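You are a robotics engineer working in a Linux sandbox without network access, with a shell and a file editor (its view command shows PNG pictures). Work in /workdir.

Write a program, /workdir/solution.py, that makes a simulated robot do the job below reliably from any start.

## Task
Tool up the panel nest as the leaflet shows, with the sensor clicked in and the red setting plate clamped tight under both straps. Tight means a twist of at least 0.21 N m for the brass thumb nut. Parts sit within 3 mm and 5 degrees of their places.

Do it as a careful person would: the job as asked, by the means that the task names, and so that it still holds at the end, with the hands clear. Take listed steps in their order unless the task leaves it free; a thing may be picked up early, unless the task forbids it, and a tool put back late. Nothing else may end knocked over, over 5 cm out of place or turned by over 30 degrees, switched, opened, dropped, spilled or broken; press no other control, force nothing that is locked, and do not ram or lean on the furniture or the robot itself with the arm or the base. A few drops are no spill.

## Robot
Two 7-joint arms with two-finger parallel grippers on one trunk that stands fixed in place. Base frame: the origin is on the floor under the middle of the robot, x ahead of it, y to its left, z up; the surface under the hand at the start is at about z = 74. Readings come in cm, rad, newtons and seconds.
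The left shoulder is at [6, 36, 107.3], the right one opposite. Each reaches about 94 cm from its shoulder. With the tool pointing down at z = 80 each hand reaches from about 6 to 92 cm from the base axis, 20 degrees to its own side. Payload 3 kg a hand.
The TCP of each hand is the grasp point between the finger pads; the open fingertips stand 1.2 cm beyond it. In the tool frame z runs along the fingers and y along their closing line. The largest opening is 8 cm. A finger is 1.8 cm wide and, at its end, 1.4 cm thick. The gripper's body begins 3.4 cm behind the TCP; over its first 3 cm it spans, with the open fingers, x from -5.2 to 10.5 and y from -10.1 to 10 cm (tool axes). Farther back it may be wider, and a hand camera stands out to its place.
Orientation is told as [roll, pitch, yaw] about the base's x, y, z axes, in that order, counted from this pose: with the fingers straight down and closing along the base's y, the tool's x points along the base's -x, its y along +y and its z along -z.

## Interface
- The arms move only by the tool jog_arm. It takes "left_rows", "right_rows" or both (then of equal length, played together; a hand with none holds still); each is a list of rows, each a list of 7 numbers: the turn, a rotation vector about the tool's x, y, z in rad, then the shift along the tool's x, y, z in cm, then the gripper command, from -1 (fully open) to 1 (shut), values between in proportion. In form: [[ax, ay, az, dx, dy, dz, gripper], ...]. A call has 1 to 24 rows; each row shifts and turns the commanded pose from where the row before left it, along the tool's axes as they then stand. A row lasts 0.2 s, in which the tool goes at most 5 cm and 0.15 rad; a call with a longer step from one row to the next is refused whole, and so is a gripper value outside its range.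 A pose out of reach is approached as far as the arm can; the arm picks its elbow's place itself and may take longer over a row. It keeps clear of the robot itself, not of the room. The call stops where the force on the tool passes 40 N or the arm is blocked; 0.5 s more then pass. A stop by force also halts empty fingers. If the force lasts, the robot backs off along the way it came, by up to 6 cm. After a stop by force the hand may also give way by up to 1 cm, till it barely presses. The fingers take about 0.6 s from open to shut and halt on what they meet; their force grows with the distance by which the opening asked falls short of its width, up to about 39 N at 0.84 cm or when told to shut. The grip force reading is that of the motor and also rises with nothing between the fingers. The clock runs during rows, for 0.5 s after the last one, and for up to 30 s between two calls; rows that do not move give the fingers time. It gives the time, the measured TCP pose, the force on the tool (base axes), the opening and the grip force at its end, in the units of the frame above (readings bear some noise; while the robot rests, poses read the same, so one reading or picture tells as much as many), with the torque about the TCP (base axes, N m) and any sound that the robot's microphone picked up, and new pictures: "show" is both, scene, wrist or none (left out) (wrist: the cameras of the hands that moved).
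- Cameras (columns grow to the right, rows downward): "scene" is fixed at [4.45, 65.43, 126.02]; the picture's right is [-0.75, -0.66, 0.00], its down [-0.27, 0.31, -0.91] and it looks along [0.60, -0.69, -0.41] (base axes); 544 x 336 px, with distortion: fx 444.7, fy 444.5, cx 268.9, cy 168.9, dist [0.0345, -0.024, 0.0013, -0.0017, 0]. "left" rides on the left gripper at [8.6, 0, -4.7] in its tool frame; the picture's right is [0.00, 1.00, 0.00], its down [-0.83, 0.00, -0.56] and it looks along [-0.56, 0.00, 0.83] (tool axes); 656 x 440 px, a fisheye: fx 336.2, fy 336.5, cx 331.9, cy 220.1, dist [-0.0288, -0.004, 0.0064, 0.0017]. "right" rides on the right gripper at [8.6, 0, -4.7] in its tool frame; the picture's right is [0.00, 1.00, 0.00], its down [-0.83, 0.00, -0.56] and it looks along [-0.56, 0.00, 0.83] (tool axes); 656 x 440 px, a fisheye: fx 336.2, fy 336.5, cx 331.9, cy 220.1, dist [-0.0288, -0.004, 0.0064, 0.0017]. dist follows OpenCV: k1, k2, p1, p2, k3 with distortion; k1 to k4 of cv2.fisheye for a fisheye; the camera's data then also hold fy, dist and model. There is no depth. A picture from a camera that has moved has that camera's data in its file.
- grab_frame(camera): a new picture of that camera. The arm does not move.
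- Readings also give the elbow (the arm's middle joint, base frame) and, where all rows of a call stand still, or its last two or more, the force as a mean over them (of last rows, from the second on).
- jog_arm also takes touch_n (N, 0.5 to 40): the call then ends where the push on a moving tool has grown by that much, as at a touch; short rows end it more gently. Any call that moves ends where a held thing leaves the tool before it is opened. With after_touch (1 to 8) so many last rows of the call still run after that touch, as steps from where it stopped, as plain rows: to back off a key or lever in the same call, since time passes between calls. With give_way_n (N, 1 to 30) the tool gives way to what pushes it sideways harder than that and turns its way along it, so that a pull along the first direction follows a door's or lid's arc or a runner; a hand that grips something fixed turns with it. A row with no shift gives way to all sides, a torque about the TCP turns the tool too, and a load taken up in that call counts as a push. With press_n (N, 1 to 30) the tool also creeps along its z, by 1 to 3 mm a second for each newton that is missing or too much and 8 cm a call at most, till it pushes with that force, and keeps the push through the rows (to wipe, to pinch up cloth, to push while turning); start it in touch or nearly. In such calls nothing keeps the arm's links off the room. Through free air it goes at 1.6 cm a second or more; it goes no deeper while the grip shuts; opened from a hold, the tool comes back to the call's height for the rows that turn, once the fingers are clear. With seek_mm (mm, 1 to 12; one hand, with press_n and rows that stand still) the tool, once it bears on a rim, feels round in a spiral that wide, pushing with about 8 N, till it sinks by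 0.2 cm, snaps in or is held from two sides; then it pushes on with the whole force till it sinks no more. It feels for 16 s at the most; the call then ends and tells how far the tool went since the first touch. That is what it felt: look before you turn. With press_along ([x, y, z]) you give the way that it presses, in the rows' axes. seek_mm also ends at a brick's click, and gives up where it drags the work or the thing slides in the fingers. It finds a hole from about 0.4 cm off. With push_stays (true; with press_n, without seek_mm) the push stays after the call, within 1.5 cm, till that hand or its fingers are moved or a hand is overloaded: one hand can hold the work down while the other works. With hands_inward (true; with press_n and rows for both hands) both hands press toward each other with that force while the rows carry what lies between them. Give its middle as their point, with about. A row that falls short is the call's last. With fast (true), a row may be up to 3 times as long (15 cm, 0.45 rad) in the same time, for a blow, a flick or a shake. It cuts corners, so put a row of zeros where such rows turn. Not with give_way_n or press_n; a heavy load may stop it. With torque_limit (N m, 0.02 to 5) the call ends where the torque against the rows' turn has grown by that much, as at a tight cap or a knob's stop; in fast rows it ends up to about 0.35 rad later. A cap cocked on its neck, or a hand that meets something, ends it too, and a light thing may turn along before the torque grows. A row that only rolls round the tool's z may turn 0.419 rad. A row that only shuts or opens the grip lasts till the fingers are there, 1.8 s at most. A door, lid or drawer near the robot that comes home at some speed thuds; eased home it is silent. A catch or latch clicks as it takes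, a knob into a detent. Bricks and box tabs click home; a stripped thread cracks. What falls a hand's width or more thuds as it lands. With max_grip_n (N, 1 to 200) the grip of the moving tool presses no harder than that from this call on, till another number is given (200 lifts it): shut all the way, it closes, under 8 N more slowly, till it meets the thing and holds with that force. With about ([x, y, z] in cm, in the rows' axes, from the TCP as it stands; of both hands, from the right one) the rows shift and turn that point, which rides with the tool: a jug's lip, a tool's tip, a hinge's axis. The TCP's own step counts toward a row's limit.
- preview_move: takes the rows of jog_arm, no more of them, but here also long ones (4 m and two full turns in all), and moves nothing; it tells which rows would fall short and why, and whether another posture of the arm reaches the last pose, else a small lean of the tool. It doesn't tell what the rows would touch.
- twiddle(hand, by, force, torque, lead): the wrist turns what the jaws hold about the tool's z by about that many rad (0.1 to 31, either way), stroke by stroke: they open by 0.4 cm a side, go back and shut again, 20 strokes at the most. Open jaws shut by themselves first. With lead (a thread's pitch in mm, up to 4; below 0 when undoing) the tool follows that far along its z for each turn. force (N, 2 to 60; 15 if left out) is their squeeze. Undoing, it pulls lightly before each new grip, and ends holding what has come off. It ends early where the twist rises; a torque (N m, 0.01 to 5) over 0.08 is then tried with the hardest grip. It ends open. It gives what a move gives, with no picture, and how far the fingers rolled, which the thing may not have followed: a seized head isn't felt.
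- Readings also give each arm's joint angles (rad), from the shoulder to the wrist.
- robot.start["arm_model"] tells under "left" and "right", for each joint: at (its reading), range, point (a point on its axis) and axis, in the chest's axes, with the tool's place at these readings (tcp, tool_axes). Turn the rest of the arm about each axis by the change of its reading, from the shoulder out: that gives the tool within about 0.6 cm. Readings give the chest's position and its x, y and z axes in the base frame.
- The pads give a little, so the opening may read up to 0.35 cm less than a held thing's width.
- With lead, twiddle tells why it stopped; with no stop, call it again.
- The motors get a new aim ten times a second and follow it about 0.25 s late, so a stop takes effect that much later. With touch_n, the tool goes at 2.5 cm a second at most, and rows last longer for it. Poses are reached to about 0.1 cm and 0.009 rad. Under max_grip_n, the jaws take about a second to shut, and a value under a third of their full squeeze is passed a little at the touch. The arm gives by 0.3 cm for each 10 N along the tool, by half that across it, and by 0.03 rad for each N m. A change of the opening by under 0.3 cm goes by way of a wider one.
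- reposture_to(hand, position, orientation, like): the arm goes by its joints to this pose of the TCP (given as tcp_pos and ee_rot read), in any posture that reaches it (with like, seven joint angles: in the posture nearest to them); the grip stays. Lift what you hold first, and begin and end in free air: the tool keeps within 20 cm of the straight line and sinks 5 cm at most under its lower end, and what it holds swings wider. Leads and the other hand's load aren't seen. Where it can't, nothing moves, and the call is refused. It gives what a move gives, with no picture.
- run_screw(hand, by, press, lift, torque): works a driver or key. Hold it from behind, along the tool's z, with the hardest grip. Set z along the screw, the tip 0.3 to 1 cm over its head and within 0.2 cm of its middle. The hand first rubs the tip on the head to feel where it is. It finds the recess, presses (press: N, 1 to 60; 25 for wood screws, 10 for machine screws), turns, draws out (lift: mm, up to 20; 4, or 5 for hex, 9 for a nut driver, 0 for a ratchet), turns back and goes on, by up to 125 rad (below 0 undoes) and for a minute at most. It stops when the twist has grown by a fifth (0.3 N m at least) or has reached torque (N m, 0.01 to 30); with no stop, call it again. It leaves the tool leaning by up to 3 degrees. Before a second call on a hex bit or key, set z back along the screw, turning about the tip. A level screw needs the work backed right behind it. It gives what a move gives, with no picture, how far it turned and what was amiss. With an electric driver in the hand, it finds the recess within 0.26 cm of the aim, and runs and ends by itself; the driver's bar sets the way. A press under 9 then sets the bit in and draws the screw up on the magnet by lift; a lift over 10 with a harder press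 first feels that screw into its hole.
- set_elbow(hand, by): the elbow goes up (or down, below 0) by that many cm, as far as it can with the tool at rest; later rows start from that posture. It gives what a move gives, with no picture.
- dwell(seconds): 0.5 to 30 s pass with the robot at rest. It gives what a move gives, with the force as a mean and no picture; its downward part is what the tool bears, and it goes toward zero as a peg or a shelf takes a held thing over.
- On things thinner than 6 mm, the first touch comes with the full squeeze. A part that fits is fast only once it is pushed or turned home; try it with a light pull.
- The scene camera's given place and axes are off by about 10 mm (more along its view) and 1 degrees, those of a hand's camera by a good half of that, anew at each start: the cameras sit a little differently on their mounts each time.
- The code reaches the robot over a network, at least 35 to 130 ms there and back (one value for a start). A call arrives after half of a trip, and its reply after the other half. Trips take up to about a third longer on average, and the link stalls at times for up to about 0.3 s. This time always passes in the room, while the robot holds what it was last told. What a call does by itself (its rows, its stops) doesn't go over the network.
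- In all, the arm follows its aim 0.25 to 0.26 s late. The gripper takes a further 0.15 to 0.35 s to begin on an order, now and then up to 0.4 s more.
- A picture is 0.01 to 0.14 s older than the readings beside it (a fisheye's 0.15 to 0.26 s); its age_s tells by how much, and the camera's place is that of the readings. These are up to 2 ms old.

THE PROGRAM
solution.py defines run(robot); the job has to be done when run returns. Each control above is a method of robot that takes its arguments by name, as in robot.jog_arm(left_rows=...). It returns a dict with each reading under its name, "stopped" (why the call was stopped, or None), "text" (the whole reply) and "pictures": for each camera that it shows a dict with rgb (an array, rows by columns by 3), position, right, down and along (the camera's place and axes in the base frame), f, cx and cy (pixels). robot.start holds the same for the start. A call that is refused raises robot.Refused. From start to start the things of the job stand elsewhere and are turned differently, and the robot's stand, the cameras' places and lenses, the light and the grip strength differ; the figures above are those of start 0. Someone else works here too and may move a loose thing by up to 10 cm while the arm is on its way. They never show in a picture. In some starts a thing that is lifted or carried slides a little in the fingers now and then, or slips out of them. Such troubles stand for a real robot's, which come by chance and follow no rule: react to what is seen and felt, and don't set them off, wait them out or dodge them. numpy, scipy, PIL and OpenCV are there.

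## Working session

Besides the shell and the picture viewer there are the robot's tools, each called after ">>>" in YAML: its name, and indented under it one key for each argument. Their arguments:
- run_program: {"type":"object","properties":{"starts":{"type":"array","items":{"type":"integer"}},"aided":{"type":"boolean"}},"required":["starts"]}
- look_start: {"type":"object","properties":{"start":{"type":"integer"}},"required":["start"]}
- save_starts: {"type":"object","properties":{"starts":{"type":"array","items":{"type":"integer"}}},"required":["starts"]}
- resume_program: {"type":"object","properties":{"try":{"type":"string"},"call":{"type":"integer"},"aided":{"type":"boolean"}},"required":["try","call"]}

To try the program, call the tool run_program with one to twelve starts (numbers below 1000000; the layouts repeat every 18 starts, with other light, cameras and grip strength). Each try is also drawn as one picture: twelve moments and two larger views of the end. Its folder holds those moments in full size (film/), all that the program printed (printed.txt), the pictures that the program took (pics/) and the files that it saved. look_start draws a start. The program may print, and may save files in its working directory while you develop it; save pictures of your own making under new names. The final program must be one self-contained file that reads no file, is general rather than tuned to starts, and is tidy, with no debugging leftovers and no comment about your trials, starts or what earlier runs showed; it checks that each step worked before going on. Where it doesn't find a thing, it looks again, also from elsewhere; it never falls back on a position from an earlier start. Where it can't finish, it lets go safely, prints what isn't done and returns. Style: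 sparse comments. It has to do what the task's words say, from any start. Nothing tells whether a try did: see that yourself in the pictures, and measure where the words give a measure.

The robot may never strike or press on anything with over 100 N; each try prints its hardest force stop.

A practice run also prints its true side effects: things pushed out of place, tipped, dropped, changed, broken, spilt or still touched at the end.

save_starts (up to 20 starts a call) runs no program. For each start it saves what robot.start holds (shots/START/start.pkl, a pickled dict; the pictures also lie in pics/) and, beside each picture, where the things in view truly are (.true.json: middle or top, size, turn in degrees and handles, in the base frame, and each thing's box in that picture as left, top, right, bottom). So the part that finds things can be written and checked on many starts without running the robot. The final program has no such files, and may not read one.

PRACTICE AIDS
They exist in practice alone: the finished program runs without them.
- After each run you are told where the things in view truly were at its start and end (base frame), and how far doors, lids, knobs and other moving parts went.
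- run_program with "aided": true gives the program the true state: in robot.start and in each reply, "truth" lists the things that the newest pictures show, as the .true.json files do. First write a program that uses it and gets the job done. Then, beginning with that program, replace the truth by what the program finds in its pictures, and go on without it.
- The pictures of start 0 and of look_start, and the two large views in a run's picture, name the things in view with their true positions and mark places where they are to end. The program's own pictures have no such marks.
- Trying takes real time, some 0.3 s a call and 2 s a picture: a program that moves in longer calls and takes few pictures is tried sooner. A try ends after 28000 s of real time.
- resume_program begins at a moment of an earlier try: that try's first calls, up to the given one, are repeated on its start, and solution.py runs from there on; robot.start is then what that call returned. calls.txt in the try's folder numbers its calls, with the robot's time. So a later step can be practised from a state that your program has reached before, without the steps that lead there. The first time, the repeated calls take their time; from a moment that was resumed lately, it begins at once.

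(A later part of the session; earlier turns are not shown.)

```bash
cd /workdir && wc -l src/* && cat src/a_* src/b_* src/c_*
```

```text
  110 src/a_geom.py
  211 src/b_parts.py
  154 src/c_cam.py
  156 src/d_fit.py
  162 src/e_bench.py
  183 src/f_arm.py
  111 src/g_grip.py
  161 src/h_crew.py
  225 src/i_hands.py
  271 src/j_job.py
 1744 total
"""Tools up the panel nest: sensor, shoes, locators, setting plate, risers, straps, thumb nuts.

Lengths are in cm, angles in rad, poses are 4 x 4 matrices in the base frame.
"""
from contextlib import suppress
from dataclasses import dataclass, field
from functools import cached_property, lru_cache
from itertools import product

import cv2
import numpy as np
from scipy import ndimage
from scipy.optimize import least_squares
from scipy.spatial import ConvexHull
from scipy.spatial.transform import Rotation

PI = np.pi
X, Y, Z = np.eye(3)
DOWN = np.diag([-1.0, 1.0, -1.0])


class Trouble(Exception):
    """A step did not work out."""


class Refusal(Trouble):
    """The robot did not take an order."""


class Lost(Trouble):
    """A part is not where it should be."""

    def __init__(self, message, where):
        super().__init__(message)
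        self.where = where


# ---------------------------------------------------------------- geometry

def norm(v):
    return np.sqrt(np.einsum("...i,...i", v, v))


def cross(a, b):
    return a[..., [1, 2, 0]] * b[..., [2, 0, 1]] - a[..., [2, 0, 1]] * b[..., [1, 2, 0]]


def unit(v):
    v = np.asarray(v, float)
    return v / (norm(v)[..., None] + 1e-12)


def turn(vector):
    return cv2.Rodrigues(np.asarray(vector, float))[0]


def turn_of(R):
    return Rotation.from_matrix(R[:3, :3]).as_rotvec()


def angle(a, b):
    return np.arccos(np.clip(unit(a) @ unit(b), -1, 1))


def swing(a, b):
    """The shortest rotation vector that takes direction a to direction b."""
    axis = cross(a, b)
    if norm(axis) < 1e-7:
        axis = cross(a, X if abs(a[0]) < 0.9 else Y)
    return unit(axis) * angle(a, b)


def wrap(a):
    return (a + PI) % (2 * PI) - PI


def pose(R=None, p=(0, 0, 0)):
    T = np.eye(4)
    if R is not None:
        T[:3, :3] = R[:3, :3]
    T[:3, 3] = p
    return T


def inv(T):
    return pose(T[:3, :3].T, -T[:3, 3] @ T[:3, :3])


def apply(T, points):
    return np.asarray(points, float) @ T[:3, :3].T + T[:3, 3]


def shifted(T, by):
    return pose(T, T[:3, 3] + by)


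def turned(T, vector, about):
    R = turn(vector)
    return pose(R, about - R @ about) @ T


def heading(T):
    return np.arctan2(T[1, 0], T[0, 0])


def circle(radius, z, at=(0, 0), n=40):
    a = np.arange(n) * 2 * PI / n
    return np.c_[at[0] + radius * np.cos(a), at[1] + radius * np.sin(a), np.full(n, z)]


class Solid:
    """A convex body. `tinted` says that it shows the colour by which its part is found."""

    def __init__(self, corners, tinted=True):
        self.corners, self.tinted = np.asarray(corners, float), tinted
        self.hull = ConvexHull(self.corners)
        self.planes = np.unique(self.hull.equations.round(5), axis=0)
        self.middle = (self.corners.min(0) + self.corners.max(0)) / 2
        self.radius = norm(self.corners - self.middle).max()

    def distance(self, points):
        return (points @ self.planes[:, :3].T + self.planes[:, 3]).max(-1)

    def entry(self, eye, rays):
        """The multiple of each ray at which it enters the body; infinite where it passes by."""
        rate = rays @ self.planes[:, :3].T
        at = -(self.planes[:, :3] @ eye + self.planes[:, 3]) / np.where(abs(rate) < 1e-9, 1e-9, rate)
        enter = np.where(rate <= -1e-9, at, 0).max(-1)
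        return np.where(enter < np.where(rate > -1e-9, at, np.inf).min(-1), enter, np.inf)

    def edges(self, spacing):
        """Rows of: a point on an edge, the edge's direction, the normals of its two faces."""
        faces, normals = self.hull.simplices, self.hull.equations[:, :3]
        rows = []
        for i, neighbours in enumerate(self.hull.neighbors):
            for k, j in enumerate(neighbours):
                if i < j and normals[i] @ normals[j] < 0.9999:
                    a, b = self.corners[np.delete(faces[i], k)]
                    n = max(1, int(norm(b - a) / spacing))
                    rows += [(a + (b - a) * (m + 0.5) / n, unit(b - a), normals[i], normals[j]) for m in range(n)]
        return np.array(rows)

    def skin(self, spacing):
        """Points spread over the surface."""
        points = [self.corners]
        for a, b, c in self.corners[self.hull.simplices]:
            n = int(2 * max(norm(a - b), norm(b - c), norm(c - a)) / spacing) + 1
            points.append([a + ((b - a) * i + (c - a) * j) / n for i in range(n + 1) for j in range(n + 1 - i)])
        points = np.vstack(points)
        thinned = points[np.unique((points / spacing).round(), axis=0, return_index=True)[1]]
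        return np.vstack([thinned, self.edges(spacing)[:, 0]])


def box(xs, ys, zs, tinted=True):
    return Solid(list(product(xs, ys, zs)), tinted)


def rod(radius, z0, z1, at=(0, 0), bevel=0.0, tinted=True):
    rings = {(radius - bevel, z0), (radius, z0 + bevel), (radius, z1 - bevel), (radius - bevel, z1)}
    return Solid(np.vstack([circle(r, z, at, 36 if radius > 0.6 else 16) for r, z in sorted(rings)]), tinted)


TINTED, PLAIN, RIM = range(3)
FAINT, LIKELY, SURE = 0.32, 0.45, 0.62  # shares of a contour that the pictures confirm


@dataclass(eq=False)
class Kind:
    """A sort of thing. Its frame has z up and its origin on the face on which it is seated."""
    name: str
    colour: str
    solids: list
    rests: list = field(default_factory=lambda: [-Z])  # which way is down when it lies loose
    rims: list = field(default_factory=list)  # circles that show on its faces: radius, z, facing
    round: bool = False
    spacing: float = 0.15

    def __post_init__(self):
        edges = [solid.edges(self.spacing) for solid in self.solids]
        self.edges = np.vstack(edges)
        self.sorts = np.concatenate([np.full(len(e), TINTED if s.tinted else PLAIN)
                                     for e, s in zip(edges, self.solids)])
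        self.corners = np.vstack([solid.corners for solid in self.solids])
        self.low, self.high = self.corners.min(0), self.corners.max(0)
        self.middle = np.mean([solid.middle for solid in self.solids if solid.tinted], 0)
        self.radius = norm(self.corners - self.middle).max()

    @cached_property
    def skin(self):
        return np.vstack([solid.skin(min(1.0, 2.5 * self.spacing)) for solid in self.solids])

    @cached_property
    def slices(self):
        """Patches of the surface, small enough to stay convex in a fisheye picture."""
        patches = []
        for points in (solid.skin(0.8) for solid in self.solids):
            for cell in np.unique((points / 6).round(), axis=0):
                patches.append(points[abs(points - 6 * cell).max(1) < 4])
        return patches

    def distance(self, points):
        return np.min([solid.distance(points) for solid in self.solids], 0)

    def entry(self, eye, rays):
        return np.min([solid.entry(eye, rays) for solid in self.solids], 0)

    def outline(self, eye):
        """The contour seen from `eye`: its points, their outward directions and their sorts."""
        points, along, first, second = self.edges.transpose(1, 0, 2)
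        sight = points - eye
        grazed = ((first * sight).sum(1) < 0) != ((second * sight).sum(1) < 0)
        out = unit(cross(along[grazed], sight[grazed]))
        out *= np.sign((out * (first + second)[grazed]).sum(1))[:, None]
        points, sorts = points[grazed], self.sorts[grazed]
        for radius, z, facing in self.rims:
            if facing * unit(eye - z * Z)[2] > 0.3:
                points = np.vstack([points, circle(radius, z + 0.01 * facing, n=20)])
                out, sorts = np.vstack([out, circle(1, 0, n=20)]), np.r_[sorts, [RIM] * 20]
        shown = np.ones(len(points), bool)
        for solid in self.solids:
            entry = solid.entry(eye, points + 0.03 * out - eye)
            alike = sorts == (TINTED if solid.tinted else PLAIN)
            shown &= np.where(alike, np.isinf(entry), entry > 1)
        return points[shown], out[shown], sorts[shown]

    def resting(self, R, over, level):
        """Its pose with orientation R, its middle above `over` and its lowest point on `level`."""
        p = np.r_[over[:2] - (R @ self.middle)[:2], level - (self.corners @ R[2]).min()]
        return pose(R, p)


@dataclass(eq=False)
class Thing:
    kind: Kind
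    T: np.ndarray
    score: float = 1.0

    @cached_property
    def middle(self):
        return apply(self.T, self.kind.middle)

    @property
    def tilt(self):
        return angle(self.T[:3, 2], Z)

    @property
    def lowest(self):
        return apply(self.T, self.kind.corners)[:, 2].min()

    def gap(self, points, horizon=2.0):
        """The least distance from the points, counted up to the horizon."""
        near = apply(inv(self.T), points)
        near = near[((near > self.kind.low - horizon) & (near < self.kind.high + horizon)).all(-1)]
        return self.kind.distance(near).min() if len(near) else horizon

    def entry(self, eye, rays):
        return self.kind.entry(apply(inv(self.T), eye), rays @ self.T[:3, :3])

    def same_as(self, other):
        return self.kind is other.kind and norm(self.middle - other.middle) < self.kind.radius

    def fills(self, place):
        return self.score > FAINT and norm(self.middle - place.middle) < 0.27 and \
            self.twist_from(place.T) < (0.06 if self.kind is STRAP else 0.085)

    def twist_from(self, T):
        """The angle by which it is turned out of that pose, as far as one can tell."""
        return angle(T[:3, 2], self.T[:3, 2]) if self.kind.round else norm(turn_of(inv(T) @ self.T))


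def in_line(things, eye, point, radius=0.0):
    """Those of the things that may hide a ball round the point from the eye."""
    aside = norm(cross(np.reshape([thing.middle for thing in things], (-1, 3)) - eye, unit(point - eye)))
    return [thing for thing, distance in zip(things, aside) if distance < thing.kind.radius + radius]


# ---------------------------------------------------------------- the parts and the nest

LEG = np.array([(x, y, z) for x, z in ((0.02, 0.02), (1.18, 0.02), (1.18, 1.98), (0.37, 1.98), (0.02, 1.7))
                for y in (-1.78, 1.18)])
DOWELS = (0.6, -1.1), (-1.1, 0.6)

SENSOR = Kind("sensor", "yellow", [rod(0.8, 0, 1.0, bevel=0.06), rod(0.5, -1.0, 0, bevel=0.08, tinted=False)],
              [-Z, Z, X], [(0.44, 1.0, 1)], round=True)
SHOE = Kind("lifter shoe", "pale", [rod(0.85, 0, 1.2, bevel=0.08), rod(0.4, -1.1, 0, bevel=0.08, tinted=False)],
            [-Z, Z, X], [(0.8, 1.2, 1)], round=True)
LOCATOR = Kind("corner locator", "blue",
               [Solid(LEG), Solid(LEG[:, [1, 0, 2]])] + [rod(0.28, -1.0, 0, at, 0.08, False) for at in DOWELS],
               [unit([0.332, 0.332, -0.883]), X, Y, -X, -Y, unit([-1, -1, 0]), Z, -Z])
PLATE = Kind("setting plate", "red", [box((-4.5, 4.5), (-6, 6), (0, 0.8)), rod(0.6, 0.8, 1.6, tinted=False),
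                                      rod(1.26, 1.6, 3.22, bevel=0.2, tinted=False)], spacing=0.3)
RISER = Kind("clamp riser", "pale", [rod(0.98, 2.05, 2.1), rod(1.0, 0, 2.02, tinted=False)],
             [-Z, X], [(0.5, 2.1, 1), (0.5, 0, -1)], round=True)
STRAP = Kind("strap clamp", "orange", [box((-1.39, 4.59), (-1, 1), (0.02, 0.97))],
             [-Z, Y], [(0.46, 0.98, 1), (0.46, 0, -1)], spacing=0.2)
NUT = Kind("thumb nut", "yellow", [rod(1.4, 0.6, 1.8, bevel=0.1), rod(0.75, 0, 0.6)],
           [-Z, Z, X, unit([1, 0, -1])], [(0.45, 1.8, 1), (0.45, 0, -1)], round=True)
KINDS = SENSOR, SHOE, LOCATOR, PLATE, RISER, STRAP, NUT

NEST_HEIGHT, STUD_AT, STUD_TOP = 2.0, 9.5, 4.6
NEST_HOLES = np.array([(0, 0, 0)] + [(a * x, b * y, 0) for x, y in ((2.0, 3.4), (3.43, 6.62), (5.12, 4.93))
                                     for a, b in product((1, -1), repeat=2)])
NEST = Kind("nest", "dark", [box((-7.5, 7.5), (-12, 12), (-NEST_HEIGHT, 0))], spacing=2)
SCREW = Kind("screw", "pale", [rod(0.5, 0, 0.35)])
STUD = Kind("stud", "pale", [rod(0.4, 0, STUD_TOP)])
RACKS = Kind("racks", "pale", [box((-3.95, -1.05), (16.4, 40.5), (-NEST_HEIGHT, -0.5)),
                               box((3.6, 8.5), (15.8, 41.1), (-NEST_HEIGHT, -0.5))], spacing=2)
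LEAFLET = Kind("leaflet", "pale",
               [Solid([(x, y, z) for x, z in side for y in (-half, half)]) for half, side in
                ((21.6, ((-0.3, 0), (14.5, 27.2), (0.6, 0))), (21.6, ((0.6, 0), (13, 22.5), (20, 0))))], spacing=1)


def fingers(opening):
    """Both fingers in the tool's frame: pad, shank and root of each."""
    sections = (((0.87, 0, 1.45, 1.2), (0.87, 0, 1.5, -0.52)),
                ((0.9, 0.95, 1.5, -0.52), (1.05, 1.75, 2.65, -2.3)),
                ((1.05, 1.1, 2.65, -2.3), (1.05, 1.1, 2.65, -3.4)))
    return [Solid([(s * x, side * (opening / 2 + y), z) for x, inner, outer, z in section
                   for s in (-1, 1) for y in (inner, outer)]) for side in (-1, 1) for section in sections]


# ---------------------------------------------------------------- cameras

CAMERA_MOUNT = pose(np.array([[0, -0.8271, -0.562], [1, 0, 0], [0, -0.562, 0.8271]]), (8.6, 0, -4.7))


class View:
    """A picture of a hand's fisheye camera, with the hand's pose at that moment."""

    def __init__(self, arm, picture):
        self.arm, self.tool, self.opening = arm, arm.T, arm.opening
        self.rgb = np.ascontiguousarray(picture["rgb"], np.uint8)
        self.focal = np.array([picture["f"], picture.get("fy", picture["f"])])
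        self.middle = np.array([picture["cx"], picture["cy"]])
        self.lens = np.r_[np.asarray(picture["dist"], float)[3::-1], 1.0]
        self.fixtures, self.tints, self.tellings = [], {}, {}

    @property
    def T(self):
        return self.tool @ self.arm.mount

    @property
    def eye(self):
        return self.T[:3, 3]

    @cached_property
    def image(self):
        return balanced(self.rgb)

    @cached_property
    def free(self):
        """1 where neither the hand itself nor the lens's rim hides the room."""
        rows, columns = np.indices(self.rgb.shape[:2])
        mask = (np.hypot(columns - self.middle[0], rows - self.middle[1]) < 0.53 * self.rgb.shape[1]).astype(np.uint8)
        mask[[0, -1]] = mask[:, [0, -1]] = 0
        for solid in fingers(self.opening):
            self.blank(mask, apply(self.tool, solid.corners))
        return cv2.erode(mask, np.ones((5, 5))).astype(np.float32)

    def blank(self, mask, points):
        points = points[unit(points - self.eye) @ self.T[:3, 2] > 0.2]
        if len(points) > 2:
            cv2.fillConvexPoly(mask, cv2.convexHull(self.project(points).round().astype(np.int32)), 0)

    def tint(self, colour):
        if colour not in self.tints:
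            self.tints[colour] = tint_map(self.image, colour)
        return self.tints[colour]

    def telling(self, colour):
        """1 where that colour would mean a part, 0 where a fixture or the hand may show it."""
        pale = colour == "pale"
        if pale not in self.tellings:
            mask = np.ones(self.rgb.shape[:2], np.uint8)
            for fixture in self.fixtures:
                if fixture.kind is LEAFLET or pale and fixture.kind.colour == "pale":
                    for piece in fixture.kind.slices:
                        self.blank(mask, apply(fixture.T, piece))
            self.tellings[pale] = cv2.erode(mask, np.ones((5, 5))) * self.free
        return self.tellings[pale]

    def project(self, points):
        q = apply(inv(self.T), points)
        r = np.hypot(q[..., 0], q[..., 1]) + 1e-12
        t = np.minimum(np.arctan2(r, q[..., 2]), 1.6)
        return q[..., :2] * (t * np.polyval(self.lens, t * t) / r)[..., None] * self.focal + self.middle

    def rays(self, pixels):
        xy = (np.asarray(pixels, float) - self.middle) / self.focal
        t = d = norm(xy) + 1e-12
        for _ in range(6):
            t = d / np.polyval(self.lens, t * t)
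        local = np.concatenate([xy * (np.sin(t) / d)[..., None], np.cos(t)[..., None]], -1)
        return local @ self.T[:3, :3].T

    def on_level(self, pixels, z):
        rays = self.rays(pixels)
        return self.eye + rays * ((z - self.eye[2]) / np.minimum(rays[..., 2], -1e-3))[..., None]


def sample(image, pixels, method=cv2.INTER_LINEAR):
    pixels = np.asarray(pixels, np.float32)
    if not pixels.size:
        return np.zeros(pixels.shape[:-1] + image.shape[2:])
    if pixels.ndim == 2:
        return sample(image, pixels[None], method)[0]
    return cv2.remap(image, pixels[..., 0], pixels[..., 1], method)


def peak_offset(before, top, after):
    return np.clip(0.5 * (before - after) / np.minimum(before - 2 * top + after, -1e-9), -1, 1)


def find_rings(view, middle, span, step):
    """Middles of the bright rings that lie on the level of `middle`, within `span` of it."""
    ticks = np.arange(-span, span, step)
    grid = np.stack([*np.meshgrid(ticks, ticks, indexing="ij"), np.zeros((len(ticks),) * 2)], -1) + middle
    grey = sample(view.rgb, view.project(grid), cv2.INTER_CUBIC).mean(-1).astype(np.float32)
    n = int(round(1.1 / step))
    r = np.hypot(*np.mgrid[-n:n + 1, -n:n + 1]) * step
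    match = np.max([cv2.matchTemplate(grey, np.exp(-((r - r0) / 0.13) ** 2).astype(np.float32),
                                      cv2.TM_CCOEFF_NORMED) for r0 in (0.45, 0.55, 0.67)], 0)
    contrast = (ndimage.maximum_filter(grey, 2 * n) - ndimage.uniform_filter(grey, 2 * n))[n:-n, n:-n]
    tops = (match == ndimage.maximum_filter(match, n)) & (match > 0.6) & (contrast > 15)
    i, j = np.nonzero(tops[1:-1, 1:-1])
    i, j = i + 1, j + 1
    rings = grid[i + n, j + n]
    rings[:, 0] += step * peak_offset(match[i - 1, j], match[i, j], match[i + 1, j])
    rings[:, 1] += step * peak_offset(match[i, j - 1], match[i, j], match[i, j + 1])
    return rings


def match_holes(rings, facing=0.0):
    """Pairs rings with the nest's holes: (hole numbers, their rings, the nest's pose), or None."""
    seen = rings[:, 0] + 1j * rings[:, 1]
    holes = NEST_HOLES[:, 0] + 1j * NEST_HOLES[:, 1]
    best = None
    for middle, other, hole in product(seen, seen, holes[1:5]):
        factor = (other - middle) / hole
        if abs(abs(factor) - 1) > 0.15 or abs(wrap(np.angle(factor) - facing)) > PI / 2:
            continue
        gaps = abs(middle + factor * holes[:, None] - seen)
        found = np.nonzero(gaps.min(1) < 0.35)[0]
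        score = len(found) - gaps.min(1)[found].mean()
        if len(found) >= 9 and (best is None or score > best[0]):
            T = pose(turn(Z * np.angle(factor)), (middle.real, middle.imag, rings[0, 2]))
            best = score, found, rings[gaps.argmin(1)[found]], T
    return best and best[1:]


def calibrate(views, arms, nest):
    """Fits the nest's pose and both cameras' mounts to the holes; gives the pose."""
    sightings = []
    for view in views:
        match = match_holes(find_rings(view, nest[:3, 3], 11, 0.06), heading(nest))
        if match:
            sightings.append((view, NEST_HOLES[match[0]], view.project(match[1])))
    if not sightings:
        raise Trouble("the nest's holes were not seen")

    def unpack(x):
        for arm, e in zip(arms, x[4:].reshape(-1, 6)):
            arm.mount = CAMERA_MOUNT @ pose(turn(e[3:] / 50), e[:3])
        return pose(turn(Z * x[3]), x[:3])

    def misses(x):
        T = unpack(x)
        return np.concatenate([(view.project(apply(T, holes)) - pixels).ravel()
                               for view, holes, pixels in sightings] + [0.1 * x[4:]])

    first = np.r_[nest[:3, 3], heading(nest), np.zeros(6 * len(arms))]
    fit = least_squares(misses, first, loss="soft_l1", f_scale=0.3)
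    return unpack(fit.x)
```

```bash
cd /workdir && cat src/d_* src/e_*
```

```text
# ---------------------------------------------------------------- finding things in pictures

LEVEL_MOVES = np.eye(6)[[0, 1, 5]]


def ramp(value, zero, one):
    return np.clip((value - zero) / (one - zero), 0, 1)


def balanced(rgb):
    """The picture with its colours scaled so that the bench mat always looks the same."""
    rgb = cv2.GaussianBlur(rgb.astype(np.float32), (0, 0), 0.6) + 1
    r, g, b = rgb[::4, ::4].reshape(-1, 3).T
    mat = (g > 1.18 * r) & (b > 1.1 * r) & (b < 1.3 * g) & (g > 40)
    seen = np.median(np.c_[r, g, b][mat], 0) if mat.sum() > 200 else np.array([85, 118, 118])
    return rgb * (np.array([0.72, 1, 1]) / seen).astype(np.float32)


def tint_map(image, colour):
    """How well each pixel shows the colour, from 0 to 1."""
    r, g, b = image.transpose(2, 0, 1)
    if colour == "blue":
        return ramp(b / g, 1.25, 1.6) * ramp(b - r, 0.12, 0.25)
    if colour == "pale":
        return ramp(r / g, 0.8, 0.9) * ramp(np.minimum(r, b), 0.62, 0.85) * ramp(abs(r / b - 1), 0.45, 0.3)
    warm = ramp(b / np.maximum(r, g), 0.7, 0.5) * ramp(np.maximum(r, g) - b, 0.08, 0.18)
    hue = (g - b) / np.maximum(r - b, 0.01)
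    if colour == "red":
        return warm * ramp(hue, 0.25, 0.15)
    if colour == "orange":
        return warm * ramp(hue, 0.2, 0.3) * ramp(hue, 0.66, 0.6)
    return warm * ramp(hue, 0.56, 0.62)


def contour(thing, view, others):
    """The unhidden contour of a thing in a view: points, outward steps, sorts, pixels, pixel normals."""
    points, out, sorts = thing.kind.outline(apply(inv(thing.T), view.eye))
    points, out = apply(thing.T, points), out @ thing.T[:3, :3].T
    pixels = view.project(points)
    shown = sample(view.free, pixels, cv2.INTER_NEAREST) > 0
    for other in in_line(others, view.eye, thing.middle, thing.kind.radius):
        shown &= other.entry(view.eye, points - view.eye) > 0.97
    points, out, sorts, pixels = points[shown], out[shown], sorts[shown], pixels[shown]
    along = np.where((sorts == RIM)[:, None], cross(out, thing.T[:3, 2]), unit(cross(out, points - view.eye)))
    normals = unit(view.project(points + 0.01 * along) - pixels)[:, ::-1] * (1, -1)
    normals *= np.sign((normals * (view.project(points + 0.01 * out) - pixels)).sum(1))[:, None]
    return points, sorts, pixels, normals


def seek_edges(thing, view, others, reach):
    """Looks across the contour, `reach` cm to either side, for the picture's edges.

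    Gives the contour's points, each one's pixel shift per cm of motion, the edge's offset in pixels,
    its strength, and how much the picture could tell there.
    """
    points, sorts, pixels, normals = contour(thing, view, others)
    if not len(points):
        return np.zeros((0, 3)), np.zeros((0, 3)), *np.zeros((3, 0))
    width = max(2.0, reach * view.focal[0] / norm(thing.middle - view.eye))
    steps = np.arange(-int(width) - 3, int(width) + 4.0)
    line = pixels[:, None] + normals[:, None] * steps[:, None]
    colour = thing.kind.colour
    rgb, tint, telling = sample(view.image, line), sample(view.tint(colour), line), sample(view.telling(colour), line)
    slope = norm(rgb[:, 3:-1] - rgb[:, 1:-3])
    fitting = np.where((sorts == TINTED)[:, None], tint[:, :-4] * (1 - tint[:, 4:] * (0.5 + 0.5 * telling[:, 4:])), 1)
    crest = (slope[:, 1:-1] >= slope[:, :-2]) & (slope[:, 1:-1] > slope[:, 2:])
    strength = (slope / (slope + 0.1) * np.minimum(1, 1.6 * fitting))[:, 1:-1] * crest * (slope[:, 1:-1] > 0.06)
    n, best = np.arange(len(points)), (strength * np.exp(-0.5 * (steps[3:-3] / width) ** 2)).argmax(1)
    offsets = steps[3:-3][best] + peak_offset(slope[n, best], slope[n, best + 1], slope[n, best + 2])
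    rates = ((view.project(points[:, None] + 0.01 * np.eye(3)) - pixels[:, None]) * normals[:, None]).sum(-1) / 0.01
    worth = np.choose(sorts, [0.3 + 0.7 * telling[:, len(steps) // 2 + 2], 0.5, 0.7])
    return points, rates, offsets, strength[n, best], worth


def refine(thing, views, others, reaches=(0.4, 0.3, 0.2, 0.15, 0.1, 0.1, 0.07), freedoms=None):
    """Moves the thing's model onto the edges in the views. `freedoms` are the allowed twists about its middle."""
    freedoms = np.eye(6) if freedoms is None else np.asarray(freedoms)
    thing = Thing(thing.kind, thing.T, 0.0)
    for reach in reaches:
        found = [seek_edges(thing, view, others, reach) for view in views]
        points, rates, offsets, strength, worth = map(np.concatenate, zip(*found))
        if (strength * worth).sum() < 5:
            return thing
        J = np.c_[rates, cross(points - thing.middle, rates)] @ freedoms.T
        scale = np.maximum(0.5, 0.3 * reach * norm(rates))
        step = np.zeros(len(freedoms))
        for loosening in (3, 1.5, 1):
            weights = strength ** 2 * worth / (1 + ((offsets - J @ step) / (loosening * scale)) ** 2)
            step = np.linalg.solve((J.T * weights) @ J + 40 * np.eye(len(step)), (J.T * weights) @ offsets)
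        twist = step @ freedoms
        thing = Thing(thing.kind, shifted(turned(thing.T, twist[3:], thing.middle), twist[:3]), 0.0)
    return Thing(thing.kind, thing.T, agreement(thing, views, others))


def agreement(thing, views, others):
    """The share of the thing's contour that the views confirm."""
    found = [seek_edges(thing, view, others, 0.07) for view in views]
    _, rates, offsets, strength, worth = map(np.concatenate, zip(*found))
    near = np.exp(-0.5 * (offsets / np.maximum(0.9, 0.05 * norm(rates))) ** 2)
    return (near * ramp(strength, 0.1, 0.55) * worth).sum() / (worth.sum() + 3)


def resting_poses(kind, over, level, leaning):
    slants = [turn(Z * a * PI / 4) @ turn(Y * b * PI / 6) @ Z for a in range(1 if kind.round else 8) for b in range(1, 6)]
    for down in slants if leaning else kind.rests:
        R = turn(swing(down, -Z))
        yaws = [0] if kind.round and abs(down[2]) > 0.99 else np.arange(24) * PI / 12
        for yaw in yaws:
            yield kind.resting(turn(Z * yaw) @ R, over, level)


def slide_to_colour(thing, views, others):
    """Slides the model on its level to where its contour best encloses its colour."""
    span = 0.35 * thing.kind.radius + 0.2
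    shifts = np.array([(x, y, 0) for x, y in product(np.linspace(-span, span, 9), repeat=2)])
    total, count = np.zeros(len(shifts)), 10
    for view in views:
        _, sorts, pixels, normals = contour(thing, view, others)
        if not (sorts == TINTED).any():
            continue
        gap = normals[sorts == TINTED] * max(1.5, 0.2 * span * view.focal[0] / norm(thing.middle - view.eye))
        pixels = pixels[sorts == TINTED] + (view.project(thing.middle + shifts) - view.project(thing.middle))[:, None]
        tint, telling = view.tint(thing.kind.colour), view.telling(thing.kind.colour)
        total += ((sample(tint, pixels - gap) - sample(tint, pixels + gap)) * sample(telling, pixels + gap)).sum(1)
        count += len(gap)
    return Thing(thing.kind, shifted(thing.T, shifts[total.argmax()]), total.max() / count)


def recognise(kinds, spot, level, views, others, leaning=False):
    """The part of one of the kinds, lying flat or leaning, that best explains what is seen at the spot."""
    fits = []
    for kind in kinds:
        guesses = sorted((slide_to_colour(Thing(kind, T), views[:3], others)
                          for T in resting_poses(kind, spot, level, leaning)), key=lambda guess: -guess.score)
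        kept = []
        for guess in guesses:
            if guess.score > max(0.12, 0.6 * guesses[0].score) and len(kept) < 7 and \
                    all(guess.twist_from(other.T) > 0.7 for other in kept):
                kept.append(guess)
        fits += [refine(guess, views, others, np.array([4, 3, 2, 1.5, 1, 1, 0.7]) * max(0.1, 0.03 * kind.radius))
                 for guess in kept]
    return max((settled(fit, level, views, others) for fit in fits), key=lambda fit: fit.score, default=None)


def settled(fit, level, views, others):
    """The fit laid exactly as such a part rests on the level, where the views allow that."""
    down = min(apply(pose(fit.T), fit.kind.rests), key=lambda d: d[2])
    if angle(down, -Z) < 0.25:
        flat = Thing(fit.kind, turned(fit.T, swing(down, -Z), fit.middle))
        flat = refine(flat, views, others, (0.15, 0.1, 0.07), np.eye(6)[[0, 1, 2, 5]])
        if flat.score > fit.score - 0.08 and abs(flat.lowest - level) < 0.3:
            laid = Thing(fit.kind, shifted(flat.T, Z * (level - flat.lowest)))
            return Thing(fit.kind, refine(laid, views, others, (0.2, 0.15), LEVEL_MOVES).T, flat.score)
    return Thing(fit.kind, fit.T, fit.score - 0.06 - 0.5 * max(0, level - 0.2 - fit.lowest))


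# ---------------------------------------------------------------- what is known of the bench

class Bench:
    """The fixtures, the parts that lie loose, those that are in their places, and the places to fill next."""

    def __init__(self, nest):
        self.nest, self.level = nest, nest[2, 3] - NEST_HEIGHT
        self.studs = [Thing(STUD, nest @ pose(p=side * STUD_AT * Y)) for side in (1, -1)]
        self.bases = [Thing(NEST, nest), Thing(RACKS, nest)]
        self.fixtures = self.bases + self.studs + [Thing(SCREW, nest @ pose(p=at))
                                                   for at in product((-6.5, 6.5), (-11, 11), (0,))]
        self.loose, self.placed, self.wanted = [], [], []
        self.due = list(KINDS)

    def things(self, but=()):
        return [thing for thing in self.fixtures + self.placed + self.loose if thing not in but]

    def gap(self, points, but=(), horizon=2.0):
        points = points.reshape(-1, 3)
        low, high = points.min(0) - horizon, points.max(0) + horizon
        near = [thing for thing in self.things(but)
                if norm(np.clip(thing.middle, low, high) - thing.middle) < thing.kind.radius]
        return min([horizon, points[:, 2].min() - self.level] + [thing.gap(points, horizon) for thing in near])

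    def ground(self, points, but=()):
        """The height of the broad surface under each point."""
        points = np.asarray(points, float)
        heights = np.full(points.shape[:-1], self.level)
        for base in self.bases + [thing for thing in self.things(but) if thing.kind is PLATE]:
            local = apply(inv(base.T), points)[..., :2]
            for solid in (solid for solid in base.kind.solids if solid.tinted):
                over = ((local > solid.corners.min(0)[:2]) & (local < solid.corners.max(0)[:2])).all(-1)
                heights = np.where(over, apply(base.T, solid.corners)[:, 2].max(), heights)
        return heights

    def covered(self, thing):
        return any(other.entry(thing.middle, Z) < np.inf for other in self.placed + self.loose if other is not thing)

    def free_spot(self, side, radius):
        """A place on the mat with much room round it, within easy reach of the arm on that side."""
        spots = np.array(list(product(np.arange(44, 72, 3), side * np.arange(-6, 46, 3), [self.level + 0.5])))
        room = np.min([thing.kind.distance(apply(inv(thing.T), spots)) for thing in self.things()], 0) - radius
        return spots[np.argmax(np.minimum(room, 8) - 0.05 * norm(spots - (50, 20 * side, self.level)))]

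    def find_leaflet(self, views):
        """Matches the lower border of the leaflet's face, somewhere behind the nest."""
        border = [(y * Y, -X) for y in np.linspace(-20, 20, 9)]
        border += [(h * unit([14.5, 0, 26.5]) + side * 21 * Y, side * Y) for h in (1, 3, 5, 7) for side in (1, -1)]
        best = self.nest @ pose(p=(24, 0, -NEST_HEIGHT))
        for step, counts in ((1.2, (10, 20, 8)), (0.4, (4, 4, 4))):
            poses = np.array([best @ pose(turn(Z * yaw / 22), (x, y, 0))
                              for x, y, yaw in product(*(step * np.arange(-n, n + 1) for n in counts))])
            pairs = [(point - step * out, point + step * out) for point, out in border]
            points = np.einsum("nij,mkj->knmi", poses[:, :3, :3], pairs) + poses[:, None, :3, 3]
            votes = 0
            for view in views:
                inner, outer = view.project(points)
                seen = sample(view.free, inner) * sample(view.free, outer)
                votes = votes + ((sample(view.tint("pale"), inner) - sample(view.tint("pale"), outer)) * seen).sum(1)
            if votes.max() < 8:
                raise Trouble("the leaflet was not seen")
            best = poses[votes.argmax()]
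        self.fixtures.append(Thing(LEAFLET, best))

    def sees(self, view, point, but=()):
        """Whether the point lies unhidden in the view."""
        return sample(view.free, view.project(point[None]))[0] > 0.5 and all(
            thing.entry(view.eye, point - view.eye) > 0.98 for thing in in_line(self.things(but), view.eye, point))

    def best_views(self, views, point, but=()):
        near = sorted((view for view in views if self.sees(view, point, but)), key=lambda v: norm(v.eye - point))
        return [view for view in near[:4] if norm(view.eye - point) < 65]

    def spots(self, views, around, spans):
        """Places near `around` at which the views agree on a part's colour: (kinds, cells), the largest first."""
        step = 0.4
        xs, ys = (np.arange(c - span, c + span, step) for c, span in zip(around, spans))
        floor = np.stack([*np.meshgrid(xs, ys, indexing="ij"), np.zeros((len(xs), len(ys)))], -1)
        floor[..., 2] = self.ground(floor)
        grid = floor[:, :, None] + np.outer((0.6, 1.3, 2.05), Z)
        pixels = [view.project(grid).reshape(len(xs), -1, 2).astype(np.float32) for view in views]
        nearness = [ramp(norm(grid - view.eye), 75, 20) for view in views]
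        for (view, near), base in product(zip(views, nearness), self.bases):
            beside = norm(grid - base.middle) < base.kind.radius + 4
            near[beside] *= base.entry(view.eye, grid[beside] - view.eye) > 1
        nearness = [near.reshape(len(xs), -1) for near in nearness]
        found = []
        for colour in sorted({kind.colour for kind in self.due}):
            kinds = [kind for kind in self.due if kind.colour == colour]
            size = max(kind.radius for kind in kinds)
            weights = [sample(view.telling(colour), p) * near for view, p, near in zip(views, pixels, nearness)]
            votes = sum(sample(view.tint(colour), p) * w for view, p, w in zip(views, pixels, weights))
            filled = (votes > 0.66 * sum(weights)) & (sum(weights) > 0.75)
            labels, _ = ndimage.label(filled.reshape(grid.shape[:3]), np.ones((3, 3, 3)))
            for n, window in enumerate(ndimage.find_objects(labels), 1):
                cells = grid[window][labels[window] == n]
                if len(cells) >= 2 * size ** 2 and np.ptp(cells, axis=0).max() < 5 * size:
                    found.append((kinds, cells))
        return sorted(found, key=lambda spot: -len(spot[1]))

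    def identify(self, kinds, spot, views):
        scene = spot, self.ground(spot), views, self.things()
        fit = recognise(kinds, *scene) if len(views) > 1 else None
        if fit and FAINT < fit.score < SURE and norm(views[1].eye - spot) < 25:
            fit = max(fit, recognise([fit.kind], *scene, leaning=True) or fit, key=lambda fit: fit.score)
        if fit and fit.score > LIKELY and self.gap(apply(fit.T, np.outer((0.6, 1), fit.kind.middle))) > 0:
            return fit

    def at_place(self, place, views):
        """The part as it sits in or over that place, as far as the views show one."""
        kind, others = place.kind, [thing for thing in self.things() if not thing.same_as(place)]
        freedoms = [np.r_[Z, 0, 0, 0]] + [np.r_[cross(Z, place.middle - place.T[:3, 3]), Z]] * (kind is STRAP)
        fit = max((refine(place, views, others, (0.2, 0.15, 0.1, 0.07), moves) for moves in (freedoms, LEVEL_MOVES)),
                  key=lambda fit: fit.score - norm(fit.middle - place.middle))
        if fit.score < SURE:
            for height, yaw in product((0, 0.4, 0.8), np.arange(24 if kind is STRAP else 1) * PI / 12):
                guess = Thing(kind, place.T @ pose(turn(Z * yaw), Z * height))
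                guess = refine(guess, views, others, freedoms=freedoms if len(views) < 2 or yaw else None)
                fit = guess if guess.score > fit.score + 0.15 else fit
        return fit

    def check_place(self, place, views):
        """Notes whether the place is filled, or a part is stuck on its way there."""
        fit = self.at_place(place, views)
        if fit.score > LIKELY or fit.fills(place):
            self.loose = [thing for thing in self.loose if not thing.same_as(fit)]
            if fit.fills(place):
                self.wanted.remove(place)
                self.placed.append(place)
            elif len(views) > 1:
                self.loose.append(fit)

    def update(self, views, around, spans):
        """Brings the loose parts within the spans round a point up to date with the views."""
        for view in views:
            view.fixtures = self.fixtures
        for place in [place for place in self.wanted if (abs(place.middle - around)[:2] < spans).all()]:
            self.check_place(place, views)
        for thing in [thing for thing in self.loose if (abs(thing.middle - around)[:2] < spans).all()]:
            chosen = self.best_views(views, thing.middle, [thing])
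            if len(chosen) >= 2:
                self.loose.remove(thing)
                fit = refine(thing, chosen, self.things())
                fit = settled(fit, self.ground(fit.middle), chosen, self.things())
                if fit.score > max(SURE, thing.score - 0.1):
                    self.loose.append(fit)
        for kinds, cells in self.spots(views, around, spans):
            for _ in range(3):
                whole = len(cells)
                for thing in self.placed + self.loose:
                    cells = cells[thing.kind.distance(apply(inv(thing.T), cells)) > 0.45]
                if len(cells) < max(4, 0.15 * whole):
                    break
                spot = cells.mean(0)
                fit = self.identify(kinds, spot, self.best_views(views, spot))
                if fit:
                    self.loose.append(fit)
                else:
                    axis = np.linalg.svd(cells - spot, full_matrices=False)[2][0]
                    cells = cells[(cells - spot) @ axis > (0 if np.ptp((cells - spot) @ axis) > 3 else np.inf)]
```

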